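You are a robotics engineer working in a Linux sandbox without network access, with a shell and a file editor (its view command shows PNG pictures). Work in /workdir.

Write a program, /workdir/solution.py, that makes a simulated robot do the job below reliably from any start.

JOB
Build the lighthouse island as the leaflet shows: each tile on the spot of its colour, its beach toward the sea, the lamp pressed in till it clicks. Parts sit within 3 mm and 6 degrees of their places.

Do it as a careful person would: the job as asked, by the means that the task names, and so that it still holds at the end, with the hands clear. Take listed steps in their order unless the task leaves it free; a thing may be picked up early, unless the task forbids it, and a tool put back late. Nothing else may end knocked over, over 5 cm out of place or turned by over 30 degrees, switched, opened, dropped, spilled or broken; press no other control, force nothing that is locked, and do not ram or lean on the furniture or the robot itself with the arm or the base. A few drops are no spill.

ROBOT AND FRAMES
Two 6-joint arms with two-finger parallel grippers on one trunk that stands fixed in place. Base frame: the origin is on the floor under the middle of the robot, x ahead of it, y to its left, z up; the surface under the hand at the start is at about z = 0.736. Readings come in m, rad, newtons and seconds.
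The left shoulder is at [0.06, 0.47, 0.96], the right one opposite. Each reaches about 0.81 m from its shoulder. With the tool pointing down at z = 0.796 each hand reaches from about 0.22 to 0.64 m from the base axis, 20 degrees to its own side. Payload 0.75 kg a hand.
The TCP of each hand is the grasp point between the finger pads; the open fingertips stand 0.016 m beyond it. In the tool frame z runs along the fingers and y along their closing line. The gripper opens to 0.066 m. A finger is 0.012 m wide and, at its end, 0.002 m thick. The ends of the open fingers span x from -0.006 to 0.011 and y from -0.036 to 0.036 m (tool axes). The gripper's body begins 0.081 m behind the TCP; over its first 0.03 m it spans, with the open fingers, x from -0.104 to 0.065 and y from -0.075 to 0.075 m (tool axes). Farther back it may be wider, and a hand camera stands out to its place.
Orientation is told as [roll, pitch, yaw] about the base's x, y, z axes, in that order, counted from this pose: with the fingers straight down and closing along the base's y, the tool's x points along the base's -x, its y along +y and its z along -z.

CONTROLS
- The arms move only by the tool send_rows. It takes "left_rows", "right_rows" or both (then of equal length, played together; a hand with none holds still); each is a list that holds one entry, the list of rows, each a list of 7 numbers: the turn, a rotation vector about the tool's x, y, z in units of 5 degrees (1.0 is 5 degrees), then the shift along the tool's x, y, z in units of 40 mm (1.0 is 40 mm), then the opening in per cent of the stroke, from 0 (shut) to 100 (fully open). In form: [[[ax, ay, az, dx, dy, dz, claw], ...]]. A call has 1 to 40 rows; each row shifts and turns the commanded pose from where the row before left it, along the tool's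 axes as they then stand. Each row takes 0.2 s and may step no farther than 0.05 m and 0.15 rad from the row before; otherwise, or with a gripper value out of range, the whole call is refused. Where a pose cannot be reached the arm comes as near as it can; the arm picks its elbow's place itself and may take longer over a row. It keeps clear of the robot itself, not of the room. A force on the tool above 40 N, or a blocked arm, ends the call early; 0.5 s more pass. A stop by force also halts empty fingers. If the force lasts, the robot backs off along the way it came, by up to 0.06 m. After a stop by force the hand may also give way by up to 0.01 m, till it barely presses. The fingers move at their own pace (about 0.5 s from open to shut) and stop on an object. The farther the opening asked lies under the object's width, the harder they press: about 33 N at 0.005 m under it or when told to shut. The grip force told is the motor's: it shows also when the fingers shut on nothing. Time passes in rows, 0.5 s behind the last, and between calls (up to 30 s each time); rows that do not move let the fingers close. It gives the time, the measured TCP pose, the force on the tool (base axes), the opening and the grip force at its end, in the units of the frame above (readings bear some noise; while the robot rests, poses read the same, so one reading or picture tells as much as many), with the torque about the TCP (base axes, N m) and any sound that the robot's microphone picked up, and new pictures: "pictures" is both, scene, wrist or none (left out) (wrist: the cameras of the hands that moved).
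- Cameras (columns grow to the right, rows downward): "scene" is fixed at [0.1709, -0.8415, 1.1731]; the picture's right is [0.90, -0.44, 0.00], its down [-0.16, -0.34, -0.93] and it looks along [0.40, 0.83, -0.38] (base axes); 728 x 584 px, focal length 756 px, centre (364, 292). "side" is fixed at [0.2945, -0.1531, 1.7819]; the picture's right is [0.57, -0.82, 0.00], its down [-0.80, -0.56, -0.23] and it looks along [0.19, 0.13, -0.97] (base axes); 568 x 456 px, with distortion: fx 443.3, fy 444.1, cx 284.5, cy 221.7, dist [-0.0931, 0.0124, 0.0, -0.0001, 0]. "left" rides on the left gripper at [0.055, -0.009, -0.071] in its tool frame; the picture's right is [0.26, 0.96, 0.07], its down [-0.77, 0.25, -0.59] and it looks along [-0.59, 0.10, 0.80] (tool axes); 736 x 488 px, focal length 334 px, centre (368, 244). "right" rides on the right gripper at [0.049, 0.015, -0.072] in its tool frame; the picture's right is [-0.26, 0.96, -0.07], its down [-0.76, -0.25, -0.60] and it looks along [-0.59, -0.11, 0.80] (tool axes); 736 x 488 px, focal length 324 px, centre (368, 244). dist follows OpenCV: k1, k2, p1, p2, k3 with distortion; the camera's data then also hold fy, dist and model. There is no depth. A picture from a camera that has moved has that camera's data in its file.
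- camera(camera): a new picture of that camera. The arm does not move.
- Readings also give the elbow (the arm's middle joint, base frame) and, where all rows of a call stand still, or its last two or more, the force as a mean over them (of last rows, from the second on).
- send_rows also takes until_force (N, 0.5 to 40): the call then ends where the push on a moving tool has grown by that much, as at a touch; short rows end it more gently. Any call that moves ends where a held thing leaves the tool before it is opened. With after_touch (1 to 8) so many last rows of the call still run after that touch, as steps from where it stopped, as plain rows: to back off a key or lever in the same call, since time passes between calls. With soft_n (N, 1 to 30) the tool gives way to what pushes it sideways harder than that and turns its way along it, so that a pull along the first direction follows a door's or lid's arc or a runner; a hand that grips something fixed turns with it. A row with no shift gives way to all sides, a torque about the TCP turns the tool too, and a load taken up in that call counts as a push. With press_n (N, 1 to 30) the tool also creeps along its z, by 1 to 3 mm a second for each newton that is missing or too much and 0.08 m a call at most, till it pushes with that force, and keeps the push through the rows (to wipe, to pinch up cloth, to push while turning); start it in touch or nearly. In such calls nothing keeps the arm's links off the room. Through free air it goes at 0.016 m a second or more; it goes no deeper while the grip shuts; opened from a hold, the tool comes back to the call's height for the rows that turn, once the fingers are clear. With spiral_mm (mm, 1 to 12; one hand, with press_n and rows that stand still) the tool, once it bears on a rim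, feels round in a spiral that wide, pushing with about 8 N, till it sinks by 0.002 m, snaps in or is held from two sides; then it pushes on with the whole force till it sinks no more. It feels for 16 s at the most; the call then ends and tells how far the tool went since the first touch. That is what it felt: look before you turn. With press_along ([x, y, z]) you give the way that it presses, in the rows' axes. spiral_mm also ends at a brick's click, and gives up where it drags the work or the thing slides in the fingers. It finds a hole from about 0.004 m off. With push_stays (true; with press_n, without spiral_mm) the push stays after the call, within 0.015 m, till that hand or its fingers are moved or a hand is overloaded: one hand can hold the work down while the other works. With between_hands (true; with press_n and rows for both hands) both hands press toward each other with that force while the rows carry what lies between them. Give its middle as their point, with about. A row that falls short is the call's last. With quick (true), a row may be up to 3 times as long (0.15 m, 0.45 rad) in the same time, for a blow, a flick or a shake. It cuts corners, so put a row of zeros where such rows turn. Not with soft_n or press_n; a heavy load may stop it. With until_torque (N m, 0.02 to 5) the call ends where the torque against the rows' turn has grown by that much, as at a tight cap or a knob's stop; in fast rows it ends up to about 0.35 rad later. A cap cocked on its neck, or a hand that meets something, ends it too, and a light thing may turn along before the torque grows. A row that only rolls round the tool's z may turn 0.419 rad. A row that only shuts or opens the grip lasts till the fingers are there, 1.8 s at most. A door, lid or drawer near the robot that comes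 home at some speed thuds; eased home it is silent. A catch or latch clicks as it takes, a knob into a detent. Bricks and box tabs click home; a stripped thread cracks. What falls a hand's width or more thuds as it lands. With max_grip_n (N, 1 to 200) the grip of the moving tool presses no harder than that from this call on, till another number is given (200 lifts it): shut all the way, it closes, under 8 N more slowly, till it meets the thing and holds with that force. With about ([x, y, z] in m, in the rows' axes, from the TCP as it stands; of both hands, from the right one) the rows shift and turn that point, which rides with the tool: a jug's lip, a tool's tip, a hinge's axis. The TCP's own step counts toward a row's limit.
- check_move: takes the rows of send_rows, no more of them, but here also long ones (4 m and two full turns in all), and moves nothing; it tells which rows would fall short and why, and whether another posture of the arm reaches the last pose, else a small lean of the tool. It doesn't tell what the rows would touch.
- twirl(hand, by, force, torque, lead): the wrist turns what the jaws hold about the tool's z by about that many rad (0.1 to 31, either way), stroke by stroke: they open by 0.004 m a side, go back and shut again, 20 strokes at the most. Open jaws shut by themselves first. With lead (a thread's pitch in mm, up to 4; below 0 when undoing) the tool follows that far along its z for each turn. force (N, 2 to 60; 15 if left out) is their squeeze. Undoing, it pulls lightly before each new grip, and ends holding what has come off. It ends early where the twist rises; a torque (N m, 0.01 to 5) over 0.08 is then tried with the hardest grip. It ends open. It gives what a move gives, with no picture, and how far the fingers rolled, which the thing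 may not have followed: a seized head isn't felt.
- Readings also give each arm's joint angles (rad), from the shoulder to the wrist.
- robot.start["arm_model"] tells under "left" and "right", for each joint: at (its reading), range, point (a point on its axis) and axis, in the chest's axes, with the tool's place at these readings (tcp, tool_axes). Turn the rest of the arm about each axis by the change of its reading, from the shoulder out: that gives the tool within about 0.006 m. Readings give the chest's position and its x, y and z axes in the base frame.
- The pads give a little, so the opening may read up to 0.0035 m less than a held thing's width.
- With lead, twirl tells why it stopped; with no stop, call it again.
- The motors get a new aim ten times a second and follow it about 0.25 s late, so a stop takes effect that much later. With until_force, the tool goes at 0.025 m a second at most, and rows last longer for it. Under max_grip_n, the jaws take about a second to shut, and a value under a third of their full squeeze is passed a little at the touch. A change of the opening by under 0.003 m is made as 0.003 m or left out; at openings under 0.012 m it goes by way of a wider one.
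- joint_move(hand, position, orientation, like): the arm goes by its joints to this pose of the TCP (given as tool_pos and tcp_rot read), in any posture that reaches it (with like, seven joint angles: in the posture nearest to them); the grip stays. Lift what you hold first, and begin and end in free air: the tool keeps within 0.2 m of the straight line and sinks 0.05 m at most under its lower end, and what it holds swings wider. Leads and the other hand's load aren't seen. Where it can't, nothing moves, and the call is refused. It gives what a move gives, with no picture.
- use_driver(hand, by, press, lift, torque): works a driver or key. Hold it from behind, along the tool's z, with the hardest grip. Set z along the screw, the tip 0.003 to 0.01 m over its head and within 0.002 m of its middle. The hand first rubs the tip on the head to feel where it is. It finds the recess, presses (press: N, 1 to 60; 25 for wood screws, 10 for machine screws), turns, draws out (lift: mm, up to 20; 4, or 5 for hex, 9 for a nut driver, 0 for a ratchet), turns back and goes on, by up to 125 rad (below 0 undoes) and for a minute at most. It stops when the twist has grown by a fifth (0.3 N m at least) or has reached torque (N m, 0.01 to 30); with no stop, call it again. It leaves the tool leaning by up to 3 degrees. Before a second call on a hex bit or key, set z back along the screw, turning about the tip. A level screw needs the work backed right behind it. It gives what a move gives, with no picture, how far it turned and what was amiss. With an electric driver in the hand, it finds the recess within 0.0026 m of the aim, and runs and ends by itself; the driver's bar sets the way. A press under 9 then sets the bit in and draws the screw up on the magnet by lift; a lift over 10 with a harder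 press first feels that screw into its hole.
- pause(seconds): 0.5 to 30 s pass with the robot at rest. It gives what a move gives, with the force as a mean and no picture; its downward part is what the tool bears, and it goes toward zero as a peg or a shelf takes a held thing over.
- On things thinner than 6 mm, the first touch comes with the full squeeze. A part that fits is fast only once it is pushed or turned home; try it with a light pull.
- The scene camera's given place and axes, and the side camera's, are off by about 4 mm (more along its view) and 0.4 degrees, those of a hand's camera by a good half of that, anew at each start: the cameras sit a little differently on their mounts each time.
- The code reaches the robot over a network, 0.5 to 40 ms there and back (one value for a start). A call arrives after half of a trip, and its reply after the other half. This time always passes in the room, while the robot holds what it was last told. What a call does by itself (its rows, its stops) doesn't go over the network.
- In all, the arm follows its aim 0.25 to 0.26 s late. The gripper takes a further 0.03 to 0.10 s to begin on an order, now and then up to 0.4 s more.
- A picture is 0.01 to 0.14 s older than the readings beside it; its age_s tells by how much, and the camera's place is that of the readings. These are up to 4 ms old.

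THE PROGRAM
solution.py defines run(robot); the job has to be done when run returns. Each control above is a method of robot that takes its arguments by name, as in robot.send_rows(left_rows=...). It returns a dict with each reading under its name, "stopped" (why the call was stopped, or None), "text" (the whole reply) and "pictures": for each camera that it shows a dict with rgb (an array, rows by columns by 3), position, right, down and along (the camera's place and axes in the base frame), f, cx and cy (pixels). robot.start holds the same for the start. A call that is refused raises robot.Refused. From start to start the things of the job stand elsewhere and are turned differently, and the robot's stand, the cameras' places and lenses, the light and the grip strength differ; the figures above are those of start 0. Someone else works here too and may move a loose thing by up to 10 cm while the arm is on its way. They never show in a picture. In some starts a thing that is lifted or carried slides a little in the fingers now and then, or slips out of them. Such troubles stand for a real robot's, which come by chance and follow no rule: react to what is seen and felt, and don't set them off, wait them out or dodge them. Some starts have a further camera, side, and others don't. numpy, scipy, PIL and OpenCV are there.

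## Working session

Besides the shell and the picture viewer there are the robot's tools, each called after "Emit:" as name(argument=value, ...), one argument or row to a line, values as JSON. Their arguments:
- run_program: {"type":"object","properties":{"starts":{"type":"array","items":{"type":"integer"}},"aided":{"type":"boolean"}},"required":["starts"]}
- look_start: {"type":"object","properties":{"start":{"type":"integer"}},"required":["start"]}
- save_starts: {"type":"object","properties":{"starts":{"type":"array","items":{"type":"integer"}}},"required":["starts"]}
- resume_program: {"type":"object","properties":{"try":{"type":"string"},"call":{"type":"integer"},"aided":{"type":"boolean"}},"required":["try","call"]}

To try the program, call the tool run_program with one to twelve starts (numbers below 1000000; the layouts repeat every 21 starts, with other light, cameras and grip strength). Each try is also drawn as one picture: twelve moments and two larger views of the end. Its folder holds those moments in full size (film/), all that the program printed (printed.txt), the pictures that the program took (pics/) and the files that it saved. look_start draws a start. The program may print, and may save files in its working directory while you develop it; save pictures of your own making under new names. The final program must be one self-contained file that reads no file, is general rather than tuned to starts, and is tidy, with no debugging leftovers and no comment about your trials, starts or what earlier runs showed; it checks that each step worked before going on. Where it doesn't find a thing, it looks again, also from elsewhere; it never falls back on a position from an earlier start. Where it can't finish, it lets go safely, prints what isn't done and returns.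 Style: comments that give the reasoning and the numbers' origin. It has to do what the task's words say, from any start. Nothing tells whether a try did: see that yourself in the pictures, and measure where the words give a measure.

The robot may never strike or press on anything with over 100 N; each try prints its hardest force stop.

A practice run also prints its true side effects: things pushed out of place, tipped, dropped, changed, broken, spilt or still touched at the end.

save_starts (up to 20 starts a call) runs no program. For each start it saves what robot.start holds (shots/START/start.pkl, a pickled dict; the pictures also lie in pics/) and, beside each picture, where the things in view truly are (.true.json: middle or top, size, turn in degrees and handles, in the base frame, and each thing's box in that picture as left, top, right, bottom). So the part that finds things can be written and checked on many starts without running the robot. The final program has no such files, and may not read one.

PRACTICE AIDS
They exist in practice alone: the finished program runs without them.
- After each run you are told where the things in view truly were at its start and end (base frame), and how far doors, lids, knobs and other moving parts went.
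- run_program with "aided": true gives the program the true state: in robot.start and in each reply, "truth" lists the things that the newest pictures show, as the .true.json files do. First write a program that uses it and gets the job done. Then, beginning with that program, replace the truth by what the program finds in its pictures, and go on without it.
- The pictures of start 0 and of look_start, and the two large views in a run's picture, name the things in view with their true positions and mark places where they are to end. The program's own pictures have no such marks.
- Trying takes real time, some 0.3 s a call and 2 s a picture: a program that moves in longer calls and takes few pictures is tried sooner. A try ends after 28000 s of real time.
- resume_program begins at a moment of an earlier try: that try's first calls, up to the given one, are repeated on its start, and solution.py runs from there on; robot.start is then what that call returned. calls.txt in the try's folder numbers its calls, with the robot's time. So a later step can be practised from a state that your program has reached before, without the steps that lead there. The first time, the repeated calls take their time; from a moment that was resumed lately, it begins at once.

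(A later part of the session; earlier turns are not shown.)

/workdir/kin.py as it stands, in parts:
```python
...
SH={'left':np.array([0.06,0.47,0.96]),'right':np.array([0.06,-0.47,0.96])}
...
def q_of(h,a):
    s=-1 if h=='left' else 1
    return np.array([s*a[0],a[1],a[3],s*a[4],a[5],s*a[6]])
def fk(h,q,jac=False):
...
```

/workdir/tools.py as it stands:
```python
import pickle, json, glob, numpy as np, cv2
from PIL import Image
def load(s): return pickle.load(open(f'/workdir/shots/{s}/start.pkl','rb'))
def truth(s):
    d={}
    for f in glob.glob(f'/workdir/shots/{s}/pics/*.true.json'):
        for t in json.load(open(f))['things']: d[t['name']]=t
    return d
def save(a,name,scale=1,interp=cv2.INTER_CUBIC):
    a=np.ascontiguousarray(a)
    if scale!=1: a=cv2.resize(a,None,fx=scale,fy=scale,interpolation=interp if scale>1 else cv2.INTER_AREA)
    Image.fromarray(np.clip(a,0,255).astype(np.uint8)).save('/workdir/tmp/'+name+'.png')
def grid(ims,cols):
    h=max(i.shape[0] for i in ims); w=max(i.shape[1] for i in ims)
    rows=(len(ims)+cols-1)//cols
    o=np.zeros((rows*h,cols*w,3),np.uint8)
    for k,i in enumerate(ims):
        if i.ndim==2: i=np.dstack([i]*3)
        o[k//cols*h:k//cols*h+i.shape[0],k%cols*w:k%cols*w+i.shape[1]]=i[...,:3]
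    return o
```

View /workdir/tmp/a.png

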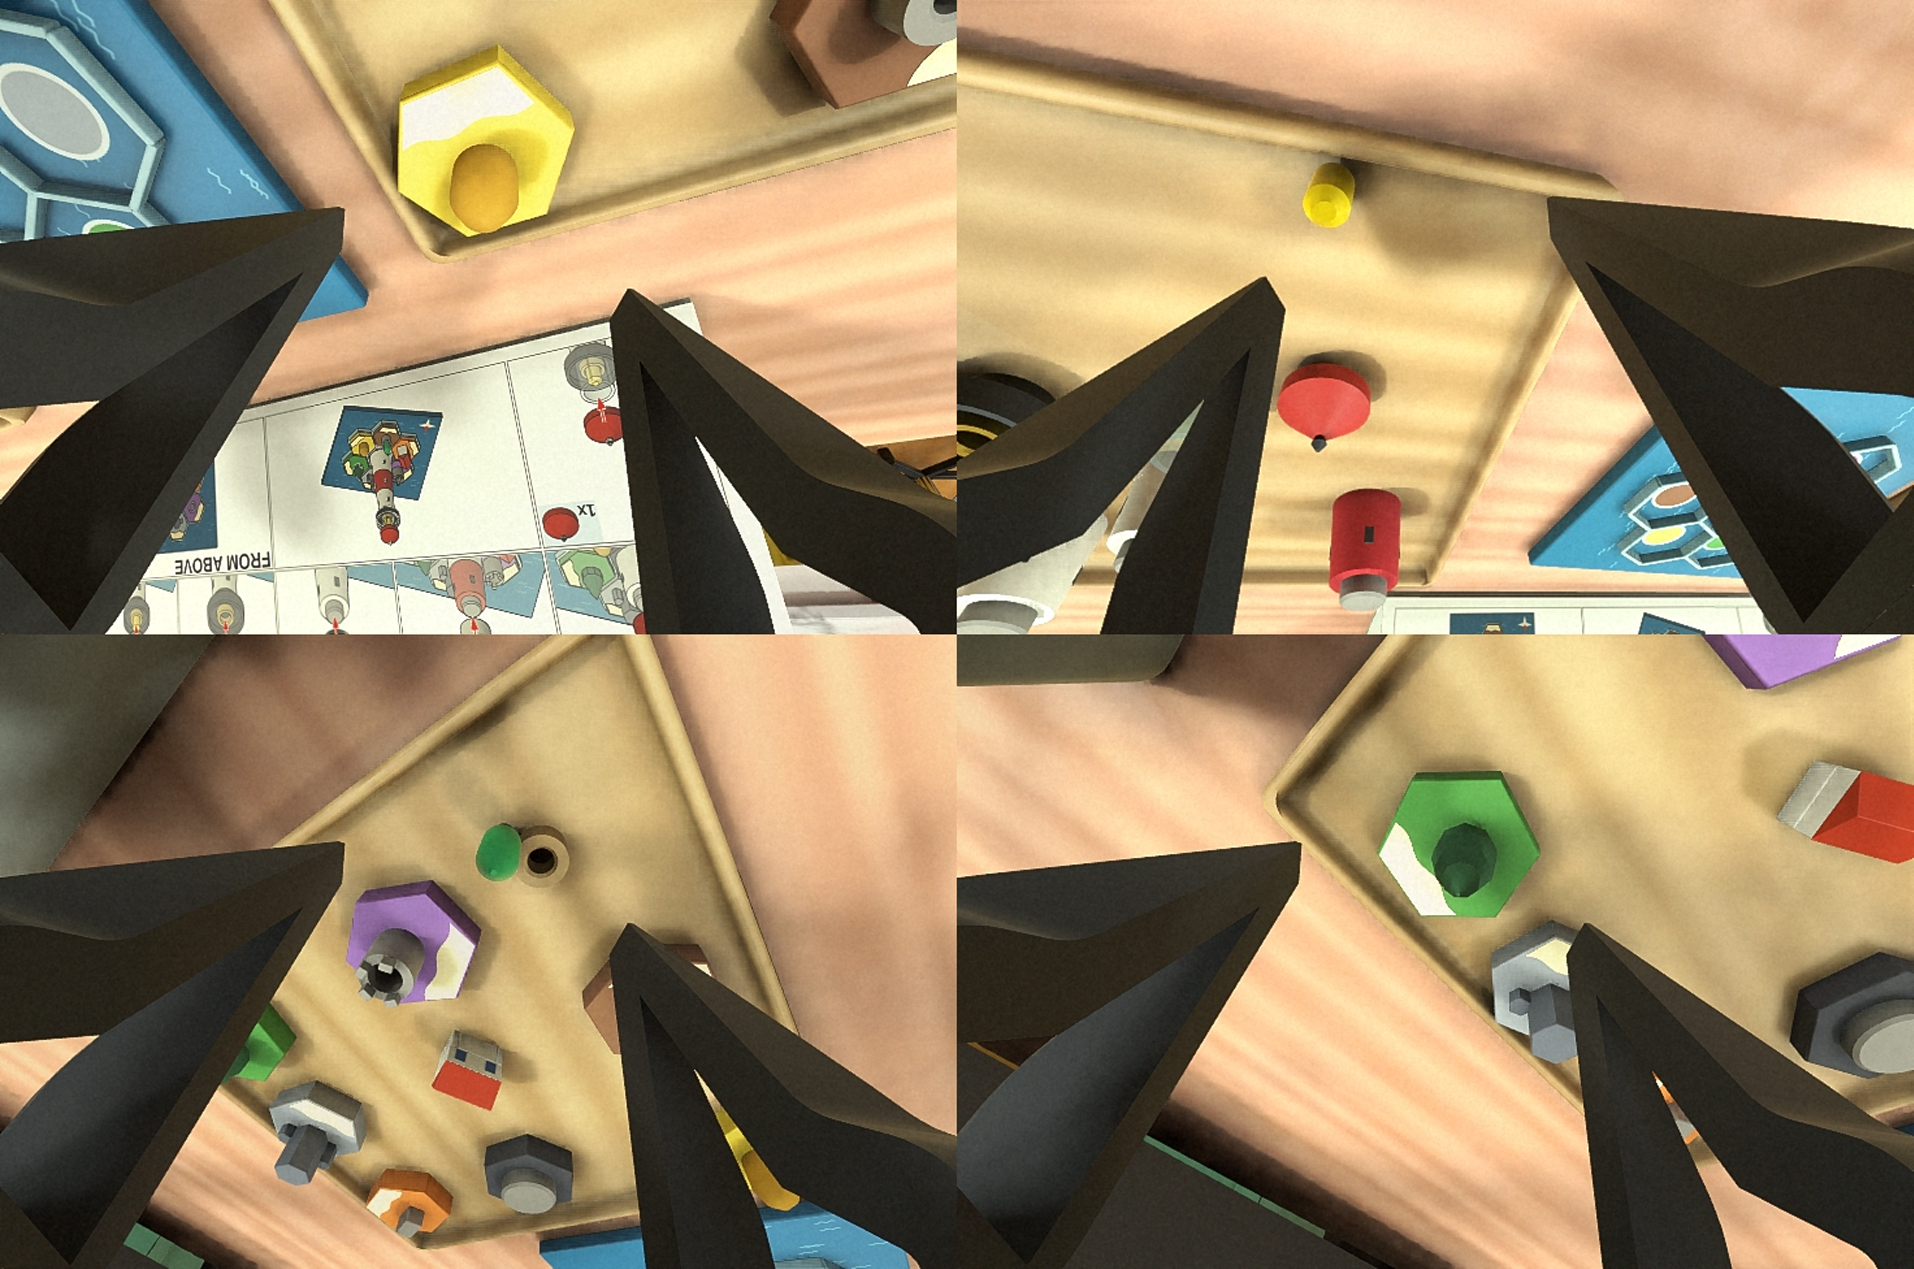

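```bash
mkdir -p /workdir/src && cd /workdir/src && cat > 10_geometry.py <<'E'
"""Builds the lighthouse island of the leaflet with two soft arms.

The arms' readings are degrees off and their joints stick, while the parts fit to a
millimetre.  So every part has a small 3-D model that is laid over the edges in the hand
cameras' pictures, and a held part and its seat are measured in one and the same picture.

1. Each arm learns its own errors by looking at the board, and finds the parts in its tray.
2. The board is drawn nearer, to where both hands can work on it from above.
3. The parts are set in the leaflet's order, and each is checked before the next is fetched.

Lengths are in metres and angles in radians, except in the models (mm and degrees).
"""
from collections import namedtuple

import cv2
import numpy as np
from numpy.linalg import inv, norm
from scipy.optimize import linear_sum_assignment
from scipy.spatial.transform import Rotation

MM = 0.001
DEG = np.pi / 180
UP = np.array([0.0, 0.0, 1.0])
DOWN = np.diag([-1.0, 1.0, -1.0])  # the tool's axes at roll = pitch = yaw = 0


class Setback(Exception):
    """A step did not work out; it may be tried again after a new look."""


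# ---------------------------------------------------------------------------- geometry

def rx(a):
    c, s = np.cos(a), np.sin(a)
    return np.array([[1, 0, 0], [0, c, -s], [0, s, c]])


def ry(a):
    c, s = np.cos(a), np.sin(a)
    return np.array([[c, 0, s], [0, 1, 0], [-s, 0, c]])


def rz(a):
    c, s = np.cos(a), np.sin(a)
    return np.array([[c, -s, 0], [s, c, 0], [0, 0, 1]])


def turn(vector):
    return Rotation.from_rotvec(vector).as_matrix()


def frame(at=(0, 0, 0), axes=None):
    """A pose as a 4 x 4 matrix."""
    pose = np.eye(4)
    pose[:3, 3] = at
    if axes is not None:
        pose[:3, :3] = axes
    return pose


def about(pivot, axes, shift=0.0):
    """The motion that turns about a point and then shifts."""
    return frame(pivot - axes @ pivot + shift, axes)


def raised(pose, height):
    return frame(UP * height) @ pose


def apply(pose, points):
    return points @ pose[:3, :3].T + pose[:3, 3]


def unit(vectors):
    return vectors / (norm(vectors, axis=-1, keepdims=True) + 1e-12)


def heading(angle):
    return np.array([np.cos(angle), np.sin(angle), 0.0])


def bearing(vector):
    return np.arctan2(vector[1], vector[0])


def wrap(angle, period=2 * np.pi):
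    return (angle + period / 2) % period - period / 2


def yaw_of(pose):
    return np.arctan2(pose[1, 0] - pose[0, 1], pose[0, 0] + pose[1, 1])


def tilt_of(pose):
    return np.arccos(np.clip(pose[2, 2], -1, 1))


def shortest_turn(a, b):
    """The rotation vector that brings the direction a onto the direction b."""
    axis = np.cross(a, b)
    return unit(axis) * np.arctan2(norm(axis), a @ b)


def flat_grid(reach, step):
    """Level offsets that fill a square."""
    line = step * np.arange(-round(reach / step), round(reach / step) + 1)
    return np.stack(np.meshgrid(line, line, [0.0]), -1).reshape(-1, 3)


E
cat > 20_models.py <<'E'
# ------------------------------------------------------------------------------ models
# A mesh is a list of (convex polygon, paint).  The sizes are those of the kit at its nominal
# scale, measured in close-up pictures; the scale of the kit at hand is measured anew.

PAINT = {  # RGB in ordinary light; mostly just the step from one paint to the next counts
    'wood': (215, 175, 120), 'sea': (60, 145, 180), 'rib': (175, 210, 215),
    'white': (235, 232, 222), 'rock': (90, 95, 105), 'forest': (85, 175, 75),
    'crag': (155, 165, 170), 'heath': (165, 110, 200), 'garden': (245, 155, 70),
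    'harbour': (180, 120, 85), 'field': (250, 225, 70), 'sand': (245, 240, 220),
    'stone': (180, 180, 170), 'hay': (225, 170, 40), 'pine': (45, 110, 65),
    'slate': (115, 122, 130), 'red': (225, 65, 60), 'beacon': (35, 185, 100),
    'black': (60, 63, 66), 'brass': (225, 190, 70), 'lamp': (255, 235, 40),
    'frost': (195, 205, 195), 'glass': (190, 185, 150), 'finger': (50, 48, 45)}
SHORE = ('forest', 'crag', 'heath', 'garden', 'harbour', 'field')
SEA_HALF, SEA_TOP, RIB_TOP, PITCH = (110, 105), 12.0, 18.9, 56.35
CELL_ANGLES = np.arange(30, 360, 60) * DEG
TILE_TOP = 14.0
INLAND = 4.0  # what stands on a shore tile is set back from the beach, which faces its -y


def lathe(profile, paint, sides=32, at=(0, 0)):
    """A profile of (radius, height), listed upward on the outside, turned round the z axis."""
    a = np.arange(sides + 1) * 2 * np.pi / sides
    swell = 1 if sides < 16 else 1 + (np.pi / sides) ** 2 / 3  # keeps a circle's mean radius
    rings = [np.c_[at[0] + swell * r * np.cos(a), at[1] + swell * r * np.sin(a), z + 0 * a]
             for r, z in profile]
    mesh = []
    for (r0, _), (r1, _), low, high in zip(profile, profile[1:], rings, rings[1:]):
        for i in range(sides):
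            corners = np.array([low[i], low[i + 1], high[i + 1], high[i]])
            mesh.append((corners[[True, r0 > 0, r1 > 0, True]], paint))
    return mesh


def loft(rings, paint, caps=True):
    """A skin over rings of corners."""
    rings = np.array(rings, float)
    faces = [np.array([low[i - 1], low[i], high[i], high[i - 1]])
             for low, high in zip(rings, rings[1:]) for i in range(len(low))]
    return [(face, paint) for face in faces + ([rings[0][::-1], rings[-1]] if caps else [])]


def block(x, y, bottom, top, paint, at_y=0.0):
    return loft([[(-x, at_y - y, z), (x, at_y - y, z), (x, at_y + y, z), (-x, at_y + y, z)]
                 for z in (bottom, top)], paint)


def board_mesh(spots):
    """The sea with its honeycomb of ribs; spots names the paints in the six outer cells."""
    corner, rib = 1 / np.cos(30 * DEG), 1.4
    outer, inner = corner * PITCH / 2, corner * (PITCH / 2 - rib)
    mesh = block(*SEA_HALF, 0, SEA_TOP, 'sea')
    for paint, at in zip(['rock', *spots], [(0, 0)] + [PITCH * heading(a) for a in CELL_ANGLES]):
        mesh += lathe([(13.1, SEA_TOP + 0.1), (0, SEA_TOP + 0.1)], paint, 24, at)
        mesh += lathe([(15.15, SEA_TOP + 0.05), (0, SEA_TOP + 0.05)], 'white', 24, at)
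        mesh += lathe([(outer, RIB_TOP), (inner, RIB_TOP), (inner, SEA_TOP)], 'rib', 6, at)
    coast = [(PITCH * heading(a) + outer * heading(a + b * DEG), rib * corner * heading(a + c * DEG))
             for a in CELL_ANGLES for b, c in ((-90, -30), (-30, -30), (30, 30))]
    return mesh + loft([[point + far * out + z * UP for point, out in coast]
                        for far, z in ((1, SEA_TOP), (1, RIB_TOP), (0, RIB_TOP))], 'rib', False)


def slab(paint, bevel=0.0):
    edge = [(30 - bevel, 0), (30, bevel), (30, TILE_TOP - bevel), (30 - 1.15 * bevel, TILE_TOP)]
    return lathe([(0, 0), *(edge if bevel else edge[1:3]), (0, TILE_TOP)], paint, 6)


def shore_tile(paint, *features):
    wave = [(21.2 * t, 1.15 * np.sin(2 * np.pi * t) - 12.5) for t in np.linspace(1, -1, 17)]
    beach = np.array([(x, y, TILE_TOP + 0.3) for x, y in [(-14.45, -25), (14.45, -25), *wave]])
    return sum(features, slab(paint, 0.8) + [(beach, 'sand')])


def inland(profile, paint, sides=24):
    return lathe(profile, paint, sides, (0, INLAND))


def peg(radius, foot):
    return lathe([(radius, foot), (radius, foot + 8), (radius - 1.5, foot + 9.5), (0, foot + 9.5)],
                 'stone')


def storey(paint, below, above, height, peg_radius):
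    wall = lathe([(0, 0), (below, 0), (above, height), (peg_radius, height)], paint)
    return wall + peg(peg_radius, height)


def lantern_mesh():
    bars = [(face @ rz(a).T, paint) for a in CELL_ANGLES
            for face, paint in block(0.6, 0.1, 0.5, 31.5, 'black', 15.5)]
    return (lathe([(15.4, 0), (15.4, 32)], 'glass') + lathe([(15.4, 32), (12.4, 32)], 'frost')
            + bars)


def finger_mesh(opening):
    """The last 41 mm of both fingers, in the tool's frame."""
    wedge = np.array([[(-9.5, 0, -25), (17.25, 0, -25), (17.25, 18.4, -25), (-9.5, 18.4, -25)],
                      [(-1.3, 0, 15.8), (8.8, 0, 15.8), (8.8, 1.3, 15.8), (-1.3, 1.3, 15.8)]])
    wedge[..., 1] += opening / MM / 2
    return loft(wedge, 'finger') + loft(wedge[:, ::-1] * [1, -1, 1], 'finger')


def round_grip(width, step=10, first=0):
    return {azimuth: width for azimuth in range(first, 360, step)}


def box_grip(along_x, along_y):
    return {0: along_y, 90: along_x, 180: along_y, 270: along_x}


# period: the turn after which the part looks the same (0: round).
# nip: where the fingertips end on it.  widths: its width between the fingers, by the way in
# which the hand faces.  base, seat: what it goes on, and where.  depth: how far it slides in.
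Kind = namedtuple('Kind', 'label mesh period nip widths base seat depth')


def shore_kind(name, nip, widths, *features):
    return Kind(name + ' tile', shore_tile(name, *features), 360, (0, INLAND, nip), widths,
                'board', None, RIB_TOP - SEA_TOP)


KINDS = {
    'rock': Kind('rock tile', slab('rock', 0.8) + peg(16, TILE_TOP), 60, (0, 0, 15.5),
                 round_grip(32), 'board', (0, 0, SEA_TOP), RIB_TOP - SEA_TOP),
    'forest': shore_kind('forest', 18, round_grip(21.3, 30, 15), inland(
        [(4, 14), (4, 19), (11, 19), (11, 28), (6.3, 34), (9, 34), (3.7, 42), (6, 42), (0, 52.4)],
        'pine', 12)),
    'crag': shore_kind('crag', 28.5, round_grip(19, 60),
                       inland([(11, 14), (11, 39.6), (0, 39.6)], 'slate', 6),
                       lathe([(5, 14), (5, 26.5), (0, 26.5)], 'slate', 6, (-13, 7)),
                       lathe([(5, 14), (5, 21.5), (0, 21.5)], 'slate', 6, (13, 7))),
    'heath': shore_kind('heath', 19, round_grip(22), inland([(11, 14), (11, 34), (7, 34)], 'stone'),
                        inland([(7, 34), (0, 20)], 'black')),
    'garden': shore_kind('garden', 16, box_grip(20, 12), block(9.9, 5.8, 14, 24.8, 'stone', INLAND)),
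    'harbour': shore_kind('harbour', 16.5, round_grip(20),
                          inland([(10, 14), (10, 27), (5.6, 27), (4.4, 25.8)], 'stone'),
                          inland([(4.4, 25.8), (0, 15)], 'black')),
    'field': shore_kind('field', 17, round_grip(21), inland(
        [(10.5, 14), (10.5, 28), (7.3, 34.3), (4.2, 37.2), (0, 39)], 'hay')),
    'beacon': Kind('beacon', lathe([(0, 0), (4, 0), (4, 13)], 'black', 16)
                   + lathe([(4, 13), (7, 13), (7, 30), (1, 40), (0, 40)], 'beacon', 16),
                   0, (0, 0, 17.5), round_grip(14), 'harbour', (0, INLAND, TILE_TOP), 13),
    'cottage': Kind('cottage', block(13.7, 9.7, 0, 22, 'white') + loft(
        [[(x, -10.5, 22), (x, 10.5, 22), (x, 0, 32)] for x in (-14.5, 14.5)], 'red'),
                    180, (0, 0, 9), box_grip(28, 20), 'garden', (0, INLAND, TILE_TOP), 11),
    'wide': Kind('wide storey', storey('white', 23, 20.5, 45, 14), 0, (0, 0, 24), round_grip(44),
                 'rock', (0, 0, TILE_TOP), 9.5),
    'red': Kind('red storey', storey('red', 20.5, 18, 42, 12), 0, (0, 0, 22), round_grip(39),
                'wide', (0, 0, 45), 9.5),
    'slim': Kind('slim storey', storey('white', 18, 16, 38, 10), 0, (0, 0, 20), round_grip(34),
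                 'red', (0, 0, 42), 9.5),
    'gallery': Kind('gallery', lathe(
        [(0, 0), (16, 0), (16, 11), (25, 11), (25, 23), (22, 23), (22, 15), (0, 15)], 'black')
                    + lathe([(11.2, 15), (11.2, 22), (8, 22), (6.8, 20.8), (6.8, 15)], 'brass'),
                    0, (0, 0, 10), round_grip(50), 'slim', (0, 0, 38), 9.5),
    'lamp': Kind('lamp', lathe([(0, 0), (6.5, 0), (6.5, 20.2), (3, 24), (0, 24)], 'lamp', 20),
                 0, (0, 0, 10.5), round_grip(13), 'gallery', (0, 0, 15), 7),
    'lantern': Kind('lantern glass', lantern_mesh(), 60, (0, 0, 15), round_grip(31),
                    'gallery', (0, 0, 15), 7),
    'roof': Kind('roof', lathe([(0, 0), (11, 0), (11, 7), (19, 7), (19, 15), (2.4, 29.6)], 'red')
                 + lathe([(2.4, 29.6), (2.4, 33), (1, 35), (0, 35)], 'black', 16),
                 0, (0, 0, 5), round_grip(38), 'lantern', (0, 0, 25), 7)}

# The leaflet's steps 2 to 11; within a step the order is free.
STEPS = (('rock',), SHORE, ('beacon', 'cottage'), ('wide',), ('red',), ('slim',), ('gallery',),
         ('lamp',), ('lantern',), ('roof',))


E
cat > 30_vision.py <<'E'
# ------------------------------------------------------------------------------ vision

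# Brightness, red against green and yellow against blue, all as logarithms: a step between
# two paints then stays the same under any exposure and colour cast.
OPPONENT = np.array([[1 / 3, 1.3, 0.55], [1 / 3, -1.3, 0.55], [1 / 3, 0, -1.1]], 'f4')


def tone(rgb):
    return np.log(np.asarray(rgb, 'f4') + 25) @ OPPONENT  # the 25 tames the grain in shadows


class Shape:
    """A mesh made ready for casting rays at it and for listing its edges."""

    def __init__(self, mesh, scale=1.0):
        points = np.vstack([face for face, _ in mesh])
        keys = [tuple(p) for p in np.round(points * 100 + 0.123).astype(int)]
        triangles, paints, edges, first = [], [], {}, 0
        for face, paint in mesh:
            n = len(face)
            for i in range(n):
                a, b = first + i, first + (i + 1) % n
                edges.setdefault(frozenset((keys[a], keys[b])), [a, b]).append(len(triangles))
            triangles += [(first, first + i, first + i + 1) for i in range(1, n - 1)]
            paints += [paint] * (n - 2)
            first += n
        paints = np.array(paints)
        self.points = points * MM * scale
        self.triangles = self.points[np.array(triangles)]
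        a, b, c = self.triangles.transpose(1, 0, 2)
        area = np.cross(b - a, c - a)
        self.normals = unit(area / MM ** 2)
        self.levels = (self.normals * a).sum(1)
        self.opaque = paints != 'glass'
        light = 0.62 + 0.38 * self.normals[:, 2:].clip(-0.4, 1)  # the room is lit from above
        self.tones = tone(np.array([PAINT[p] for p in paints]) * light)

        self.edges = self.points[np.array([e[:2] for e in edges.values()])]
        self.sides = np.array([(e[2], e[-1]) for e in edges.values()])
        one, other = self.sides.T
        # The two creases of a bevel under 1.5 mm blur into each other, so they are left out.
        breadth = norm(area, axis=1)[self.sides].min(1) / norm(np.diff(self.edges, axis=1), axis=2)[:, 0]
        bend = (self.normals[one] * self.normals[other]).sum(1)
        self.creases = ((one == other) | (paints[one] != paints[other])
                        | (bend < np.where(breadth > 1.5 * MM * scale, 0.8, 0.3)))
        self.middle = (self.points.min(0) + self.points.max(0)) / 2
        self.size = norm(self.points - self.middle, axis=1).max()
        self.radius = norm(self.points[:, :2], axis=1).max()

    def cast(self, eye, rays):
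        """For each ray 1 / (share of it that lies before the first hit), and the face hit."""
        nearness, face = np.zeros(len(rays)), np.zeros(len(rays), int)
        towards = self.middle - eye
        close = np.flatnonzero(towards @ towards - (unit(rays) @ towards) ** 2 < self.size ** 2)
        if len(close):
            front = np.flatnonzero(self.opaque & (self.normals @ eye - self.levels > 1e-6))
            cones = inv((self.triangles[front] - eye).transpose(0, 2, 1)).astype('f4')
            a, b, c = (rays[close].astype('f4') @ cones[:, i].T for i in range(3))
            hits = (a + b + c) * (np.minimum(np.minimum(a, b), c) > -1e-3)
            if len(front):
                nearness[close], face[close] = hits.max(1), front[hits.argmax(1)]
        return nearness, face

    def outline(self, eye, gap):
        """Points on the silhouette and the creases, an angle gap apart, and their tangents."""
        one, other = (self.normals @ eye > self.levels)[self.sides].T
        a, b = self.edges[(one != other) | (self.creases & (one | other))].transpose(1, 0, 2)
        angles = norm(unit(a - eye) - unit(b - eye), axis=1) + 1e-9
        run = np.cumsum(angles)
        stops = np.arange(gap / 2, run[-1], gap)
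        i = np.searchsorted(run, stops)
        return a[i] + (b - a)[i] * ((run[i] - stops) / angles[i])[:, None], unit(b - a)[i]


def cast(scene, eye, rays):
    """Nearness and tone of what the rays hit in a list of (shape, pose); else wood."""
    nearest, tones = np.zeros(len(rays)), np.tile(tone(PAINT['wood']), (len(rays), 1))
    for shape, pose in scene:
        nearness, face = shape.cast((eye - pose[:3, 3]) @ pose[:3, :3], rays @ pose[:3, :3])
        hit = nearness > nearest
        nearest[hit], tones[hit] = nearness[hit], shape.tones[face[hit]]
    return nearest, tones


# Model points, the edge's normal in the picture, how many pixels along that normal the edge
# was found, and how well it resembles the expected one (0 to 1).
Matches = namedtuple('Matches', 'points normals offsets weights')


class Picture:
    """A hand camera's picture.  The arm tells it from where it was taken."""

    def __init__(self, data, joints, opening):
        self.rgb, self.focal = data['rgb'], data['f']
        self.centre = np.array([data['cx'], data['cy']]) - 0.5
        self.joints, self.opening = joints, opening
        self.tones = cv2.GaussianBlur(tone(self.rgb), (0, 0), 0.7)
        self.free = np.ones(self.rgb.shape[:2], np.uint8)  # 0 where the fingers are
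        self.pose = np.eye(4)
        self.fields = {}

    @property
    def eye(self):
        return self.pose[:3, 3]

    def project(self, points):
        local = (points - self.eye) @ self.pose[:3, :3]
        return local[..., :2] / np.maximum(local[..., 2:], MM) * self.focal + self.centre

    def rays(self, pixels):
        return np.c_[(pixels - self.centre) / self.focal, np.ones(len(pixels))] @ self.pose[:3, :3].T

    def index(self, points):
        """Rows and columns at which points show, and whether they do."""
        height, width = self.free.shape
        x, y = np.moveaxis(np.rint(self.project(points)).astype(np.int32), -1, 0)
        rows, columns = y.clip(3, height - 4), x.clip(3, width - 4)
        return rows, columns, (rows == y) & (columns == x) & (self.free[rows, columns] > 0)

    def expect(self, things, others=(), gap=3.0, anywhere=False):
        """The things' visible edge points, with their normals and the steps in tone there."""
        scene, points, tangents = [*things, *others], [], []
        for shape, pose in things:
            local, along = shape.outline((self.eye - pose[:3, 3]) @ pose[:3, :3], gap / self.focal)
            points.append(apply(pose, local))
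            tangents.append(along @ pose[:3, :3].T)
        points, tangents = np.vstack(points), np.vstack(tangents)
        shown = self.index(points)[2] | anywhere
        rays = points[shown] - self.eye
        shown[shown] = cast(scene, self.eye, rays - 0.6 * MM * unit(rays))[0] < 1
        points, tangents = points[shown], tangents[shown]
        pixels = self.project(points)
        normals = unit(self.project(points + 0.1 * MM * tangents) - pixels)[:, ::-1] * [1, -1]
        steps = (cast(scene, self.eye, self.rays(pixels + normals))[1]
                 - cast(scene, self.eye, self.rays(pixels - normals))[1])
        return points, normals, steps

    def match(self, things, others, reach, gap=3.0):
        """Seeks each expected edge within reach pixels, across itself."""
        points, normals, steps = self.expect(things, others, gap)
        if not len(points):
            return Matches(points, normals, np.zeros(0), np.zeros(0))
        stops = np.arange(-reach - 1, reach + 1.01, 0.5)
        line = self.project(points)[:, None] + stops[:, None] * normals[:, None]
        along = (normals[:, ::-1] * [1, -1])[:, None]
        profile = sum(cv2.remap(self.tones, (line + side * along).astype('f4'), None, cv2.INTER_CUBIC,
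                                borderMode=cv2.BORDER_REPLICATE) for side in (-1.2, 0, 1.2)) / 3
        slope, stops = (profile[:, 2:] - profile[:, :-2])[:, 1:-1], stops[2:-2]
        strength = norm(slope, axis=2)
        # The stronger the expected step, the more its direction in colour must agree.
        certainty = np.minimum((steps ** 2).sum(1) / 0.05, 2.5)[:, None]
        likeness = np.exp(certainty * ((unit(slope) * unit(steps)[:, None]).sum(2) - 1))
        # Blur is even in plain RGB, not in its logarithm, so the edge is placed by RGB.
        plain = np.exp(profile @ inv(OPPONENT))
        plain = norm(plain[:, 2:] - plain[:, :-2], axis=2)
        a, b, c = plain[:, :-2], plain[:, 1:-1], plain[:, 2:]
        merit = ((b >= a) & (b > c)) * strength / (strength + 0.25) * likeness
        best = np.arange(len(points)), (merit * np.exp(-(stops / reach) ** 2)).argmax(1)
        found = merit[best] > 0
        offsets = stops[best[1]] + 0.25 * (a - c)[best] / np.minimum((a - 2 * b + c)[best], -1e-6)
        clear = strength[best] ** 3 / (strength[best] ** 3 + 0.045 ** 3)  # grain makes about 0.03
        return Matches(points, normals, offsets * found, likeness[best] * clear * found)

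    def field(self, blur):
        """Per pixel, how its neighbourhood's edges run (2 values) and which tones they part (6)."""
        if blur not in self.fields:
            gx, gy = cv2.Sobel(self.tones, -1, 1, 0) / 8, cv2.Sobel(self.tones, -1, 0, 1) / 8
            xx, xy, yy = (gx * gx).sum(2), (gx * gy).sum(2), (gy * gy).sum(2)
            level = self.free / (xx + yy + 0.05 ** 2)  # all clear edges count alike
            root = np.sqrt(level)[..., None]
            stack = np.dstack([(xx - yy) * level, 2 * xy * level, gx * root, gy * root])
            self.fields[blur] = cv2.GaussianBlur(stack.astype('f4'), (0, 0), blur)
        return self.fields[blur]

    def scan(self, thing, shifts, blur=1.5):
        """Summed agreement of the edges for each shift of a thing, and the share of it in view."""
        shape, pose = thing
        distance = (apply(pose, shape.middle) - self.eye) @ self.pose[:3, 2]
        if distance < 0.04:
            return np.zeros((2, len(shifts)))
        gap = max(2.0, shape.size * self.focal / distance / 7)  # some 60 to 100 points
        points, normals, steps = self.expect([thing], gap=gap, anywhere=True)
        x, y = normals[:, :1], normals[:, 1:]
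        trust = np.minimum((steps ** 2).sum(1) / 0.15, 0.8)[:, None]
        probe = np.c_[(1 - trust) * np.c_[x * x - y * y, 2 * x * y],
                      trust * x * unit(steps), trust * y * unit(steps)].astype('f4')
        rows, columns, shown = self.index(points + shifts[:, None])
        agreement = np.einsum('spk,pk->sp', self.field(blur)[rows, columns], probe) * shown
        return np.array([agreement.sum(1), shown.sum(1)]) / max(len(points), 1)

    def colour_gap(self, thing):
        """How far the tones inside a thing's outline lie from its paints."""
        shape, pose = thing
        points = apply(pose, shape.middle) + flat_grid(shape.size, shape.size / 9) @ self.pose[:3, :3].T
        nearness, tones = cast([thing], self.eye, points - self.eye)
        rows, columns, shown = self.index(points)
        gaps = (self.tones[rows, columns] - tones)[shown & (nearness > 0)]
        return norm(gaps * [0.4, 1, 1], axis=1)  # shadows make brightness the weakest witness


def slack(side, height, tilt, yaw):
    """How far a pose may be off (mm and degrees), as the weight that holds it back in a fit."""
    return np.diag(np.array([side * MM, side * MM, height * MM, tilt * DEG, tilt * DEG, yaw * DEG]) ** -2.0)


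def fit(pictures, things, others, prior, reaches=(6, 4, 2.5, 2)):
    """Moves things as one body onto their edges.

    Returns that motion and the share of their edges that are then found within a pixel.
    """
    pivot = apply(things[0][1], things[0][0].middle)
    state, motion, quality = np.zeros(6), np.eye(4), 0.0
    for reach in reaches:
        moved = [(shape, motion @ pose) for shape, pose in things]
        slopes, offsets, weights = [], [], []
        for picture in pictures:
            found = picture.match(moved, others, reach)
            local = (found.points - picture.eye) @ picture.pose[:3, :3]
            pull = np.c_[found.normals, -(found.normals * local[:, :2]).sum(1) / local[:, 2]]
            pull = (pull * picture.focal / local[:, 2:]) @ picture.pose[:3, :3].T
            slopes.append(np.c_[pull, np.cross(found.points - pivot - state[:3], pull)])
            offsets.append(found.offsets)
            weights.append(found.weights)
        slopes, offsets, weights = np.vstack(slopes), np.hstack(offsets), np.hstack(weights)
        if len(offsets) < 12:
            return motion, 0.0
        change = np.zeros(6)
        for width in (reach, reach / 2, reach / 3, reach / 3):  # stray edges fade out
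            trust = 0.5 * weights / (1 + ((offsets - slopes @ change) / width) ** 2) ** 2
            change = np.linalg.solve(slopes.T @ (slopes * trust[:, None]) + prior,
                                     slopes.T @ (trust * offsets) - prior @ state)
        state += change
        motion = about(pivot, turn(state[3:]), state[:3])
        quality = np.mean(weights * (abs(offsets - slopes @ change) < 1))
    return motion, quality


def scan(pictures, shape, poses, shifts, count, apart=0.012):
    """The count best places, some way apart, among all shifts of all given poses."""
    scores = []
    for pose in poses:
        agreement, shown = sum(picture.scan((shape, pose), shifts) for picture in pictures)
        scores.append(agreement / (shown + 0.3))  # a thing barely in view can't score high
    scores = np.array(scores)
    places = np.array([apply(pose, shape.middle) + shifts for pose in poses])
    best = []
    for _ in range(count):
        i, j = np.unravel_index(scores.argmax(), scores.shape)
        best.append(frame(shifts[j]) @ poses[i])
        scores[norm(places - places[i, j], axis=2) < apart] = -1
    return best


E
cd /workdir && python -c "
from ba import *
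for s in range(20):
    d=load(s);print(s,[((fk(h,q_of(h,d[h+'_joint angles']))[0]-d[h+'_tool_pos'])*1e3).round(1) for h in SH],d['left_tool_pos'],d['right_tool_pos'])
print(d['arm_model']['left'])
"
```

```text
0 [array([-0.3, -0.2,  0.5]), array([-0.1,  0.3, -0.1])] [0.2661, 0.1163, 1.0718] [0.3365, -0.1104, 1.0347]
1 [array([-0.1,  0.1,  0.2]), array([-0.3,  0.3, -0.1])] [0.2686, 0.1098, 1.0619] [0.3767, -0.1802, 0.9746]
2 [array([ 0. , -0.3,  0.4]), array([ 0.1, -0. ,  0.2])] [0.32, 0.7245, 1.0388] [0.2744, -0.0943, 1.0616]
3 [array([-0.1,  0. ,  0.3]), array([ 0.3,  0.2, -0.5])] [0.325, 0.1416, 1.0496] [0.3377, -0.1051, 0.9928]
4 [array([-0.2, -0.1, -0.2]), array([-0.5,  0.7,  0.4])] [0.3518, 0.2265, 1.0427] [0.3411, -0.0946, 1.0119]
5 [array([-0.5, -0.5,  0.4]), array([-0.4,  0.4,  0.2])] [0.3162, 0.1611, 1.0728] [0.3323, -0.1221, 1.0006]
6 [array([-0.2,  0.2,  0.3]), array([-0.3,  0.1,  0.2])] [0.3271, 0.1376, 1.0499] [0.3274, -0.1355, 1.0362]
7 [array([ 0.4, -0.1, -0.1]), array([ 0.3, -0.3, -0.2])] [0.2627, 0.1241, 1.0785] [0.3346, -0.1161, 0.9843]
8 [array([-0.4, -0.1,  0.2]), array([-0.2,  0.1, -0.1])] [0.3847, 0.1643, 0.9731] [0.3295, -0.13, 0.9969]
9 [array([-0.1, -0.1, -0.5]), array([ 0.1, -0.2, -0.3])] [0.3608, 0.2122, 1.0444] [0.337, -0.1082, 1.0501]
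10 [array([ 0. , -0.4,  0. ]), array([-0.1, -0. , -0.2])] [0.3139, 0.1645, 1.0485] [0.3305, -0.1279, 1.0461]
11 [array([0.1, 0.4, 0.1]), array([-0.3,  0.3,  0.5])] [0.3344, 0.1163, 1.0479] [0.278, -0.0829, 1.0623]
12 [array([0.1, 0. , 0.2]), array([-0.1,  0.3, -0.2])] [0.3271, 0.1347, 0.9968] [0.3328, -0.1202, 1.0021]
13 [array([ 0.3,  0.4, -0.1]), array([ 0.1, -0.2,  0.2])] [0.318, 0.1565, 1.0561] [0.3251, -0.1401, 1.0642]
14 [array([-0.4,  0.1, -0.4]), array([0.1, 0.6, 0. ])] [0.3321, 0.1232, 0.9878] [0.3692, -0.196, 0.9807]
15 [array([-0.3, -0.1,  0.4]), array([ 0. ,  0. , -0.1])] [0.3128, 0.1671, 1.0511] [0.3757, -0.1835, 1.0009]
16 [array([-0. , -0.4, -0. ]), array([ 0.1, -0.5, -0.3])] [0.3416, 0.0922, 1.0287] [0.3869, -0.2645, 1.0413]
17 [array([-0. ,  0.1,  0.2]), array([-0.5,  0.5, -0.2])] [0.322, 0.1471, 1.0516] [0.3294, -0.131, 1.045]
18 [array([-0.1, -0.3,  0.3]), array([-0.3,  0.4,  0.2])] [0.3235, 0.1452, 1.0634] [0.3247, -0.1407, 1.0432]
19 [array([-0.2, -0.2, -0. ]), array([0.1, 0.3, 0.3])] [0.3704, 0.2543, 1.0735] [0.3409, -0.0959, 1.0287]
{'at': [0.60685, 0.07208, 0.0, 1.43763, 0.00227, 1.64427, 0.6058], 'range': [[-3.05433, 3.05433], [-1.81514, 1.22173], [0.0, 0.0], [0.03491, 3.10669], [-3.05433, 3.05433], [-1.8326, 2.19911], [-3.05433, 3.05433]], 'point': [[0.06, 0.47, -0.0481], [0.06, 0.47, 0.0], [0.06, 0.47, 0.0], [0.1265, 0.4238, 0.2949], [0.2905, 0.31, 0.3072], [0.3725, 0.253, 0.3133], [0.3713, 0.2536, 0.2086]], 'axis': [[0.0, 0.0, -1.0], [0.5703, 0.8214, 0.0], [0.0, 0.0, 0.0], [0.5703, 0.8214, 0.0], [-0.8199, 0.5693, -0.0612], [0.5704, 0.8213, -0.0022], [0.0113, -0.0052, 0.9999]], 'slides': [False, False, False, False, False, False, False], 'tcp': [0.3703, 0.2541, 0.1136], 'tool_axes': [[-0.9999, 0.0005, 0.0105], [0.0005, 1.0, 0.0052], [-0.0105, 0.0052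, -0.9999]]}
```

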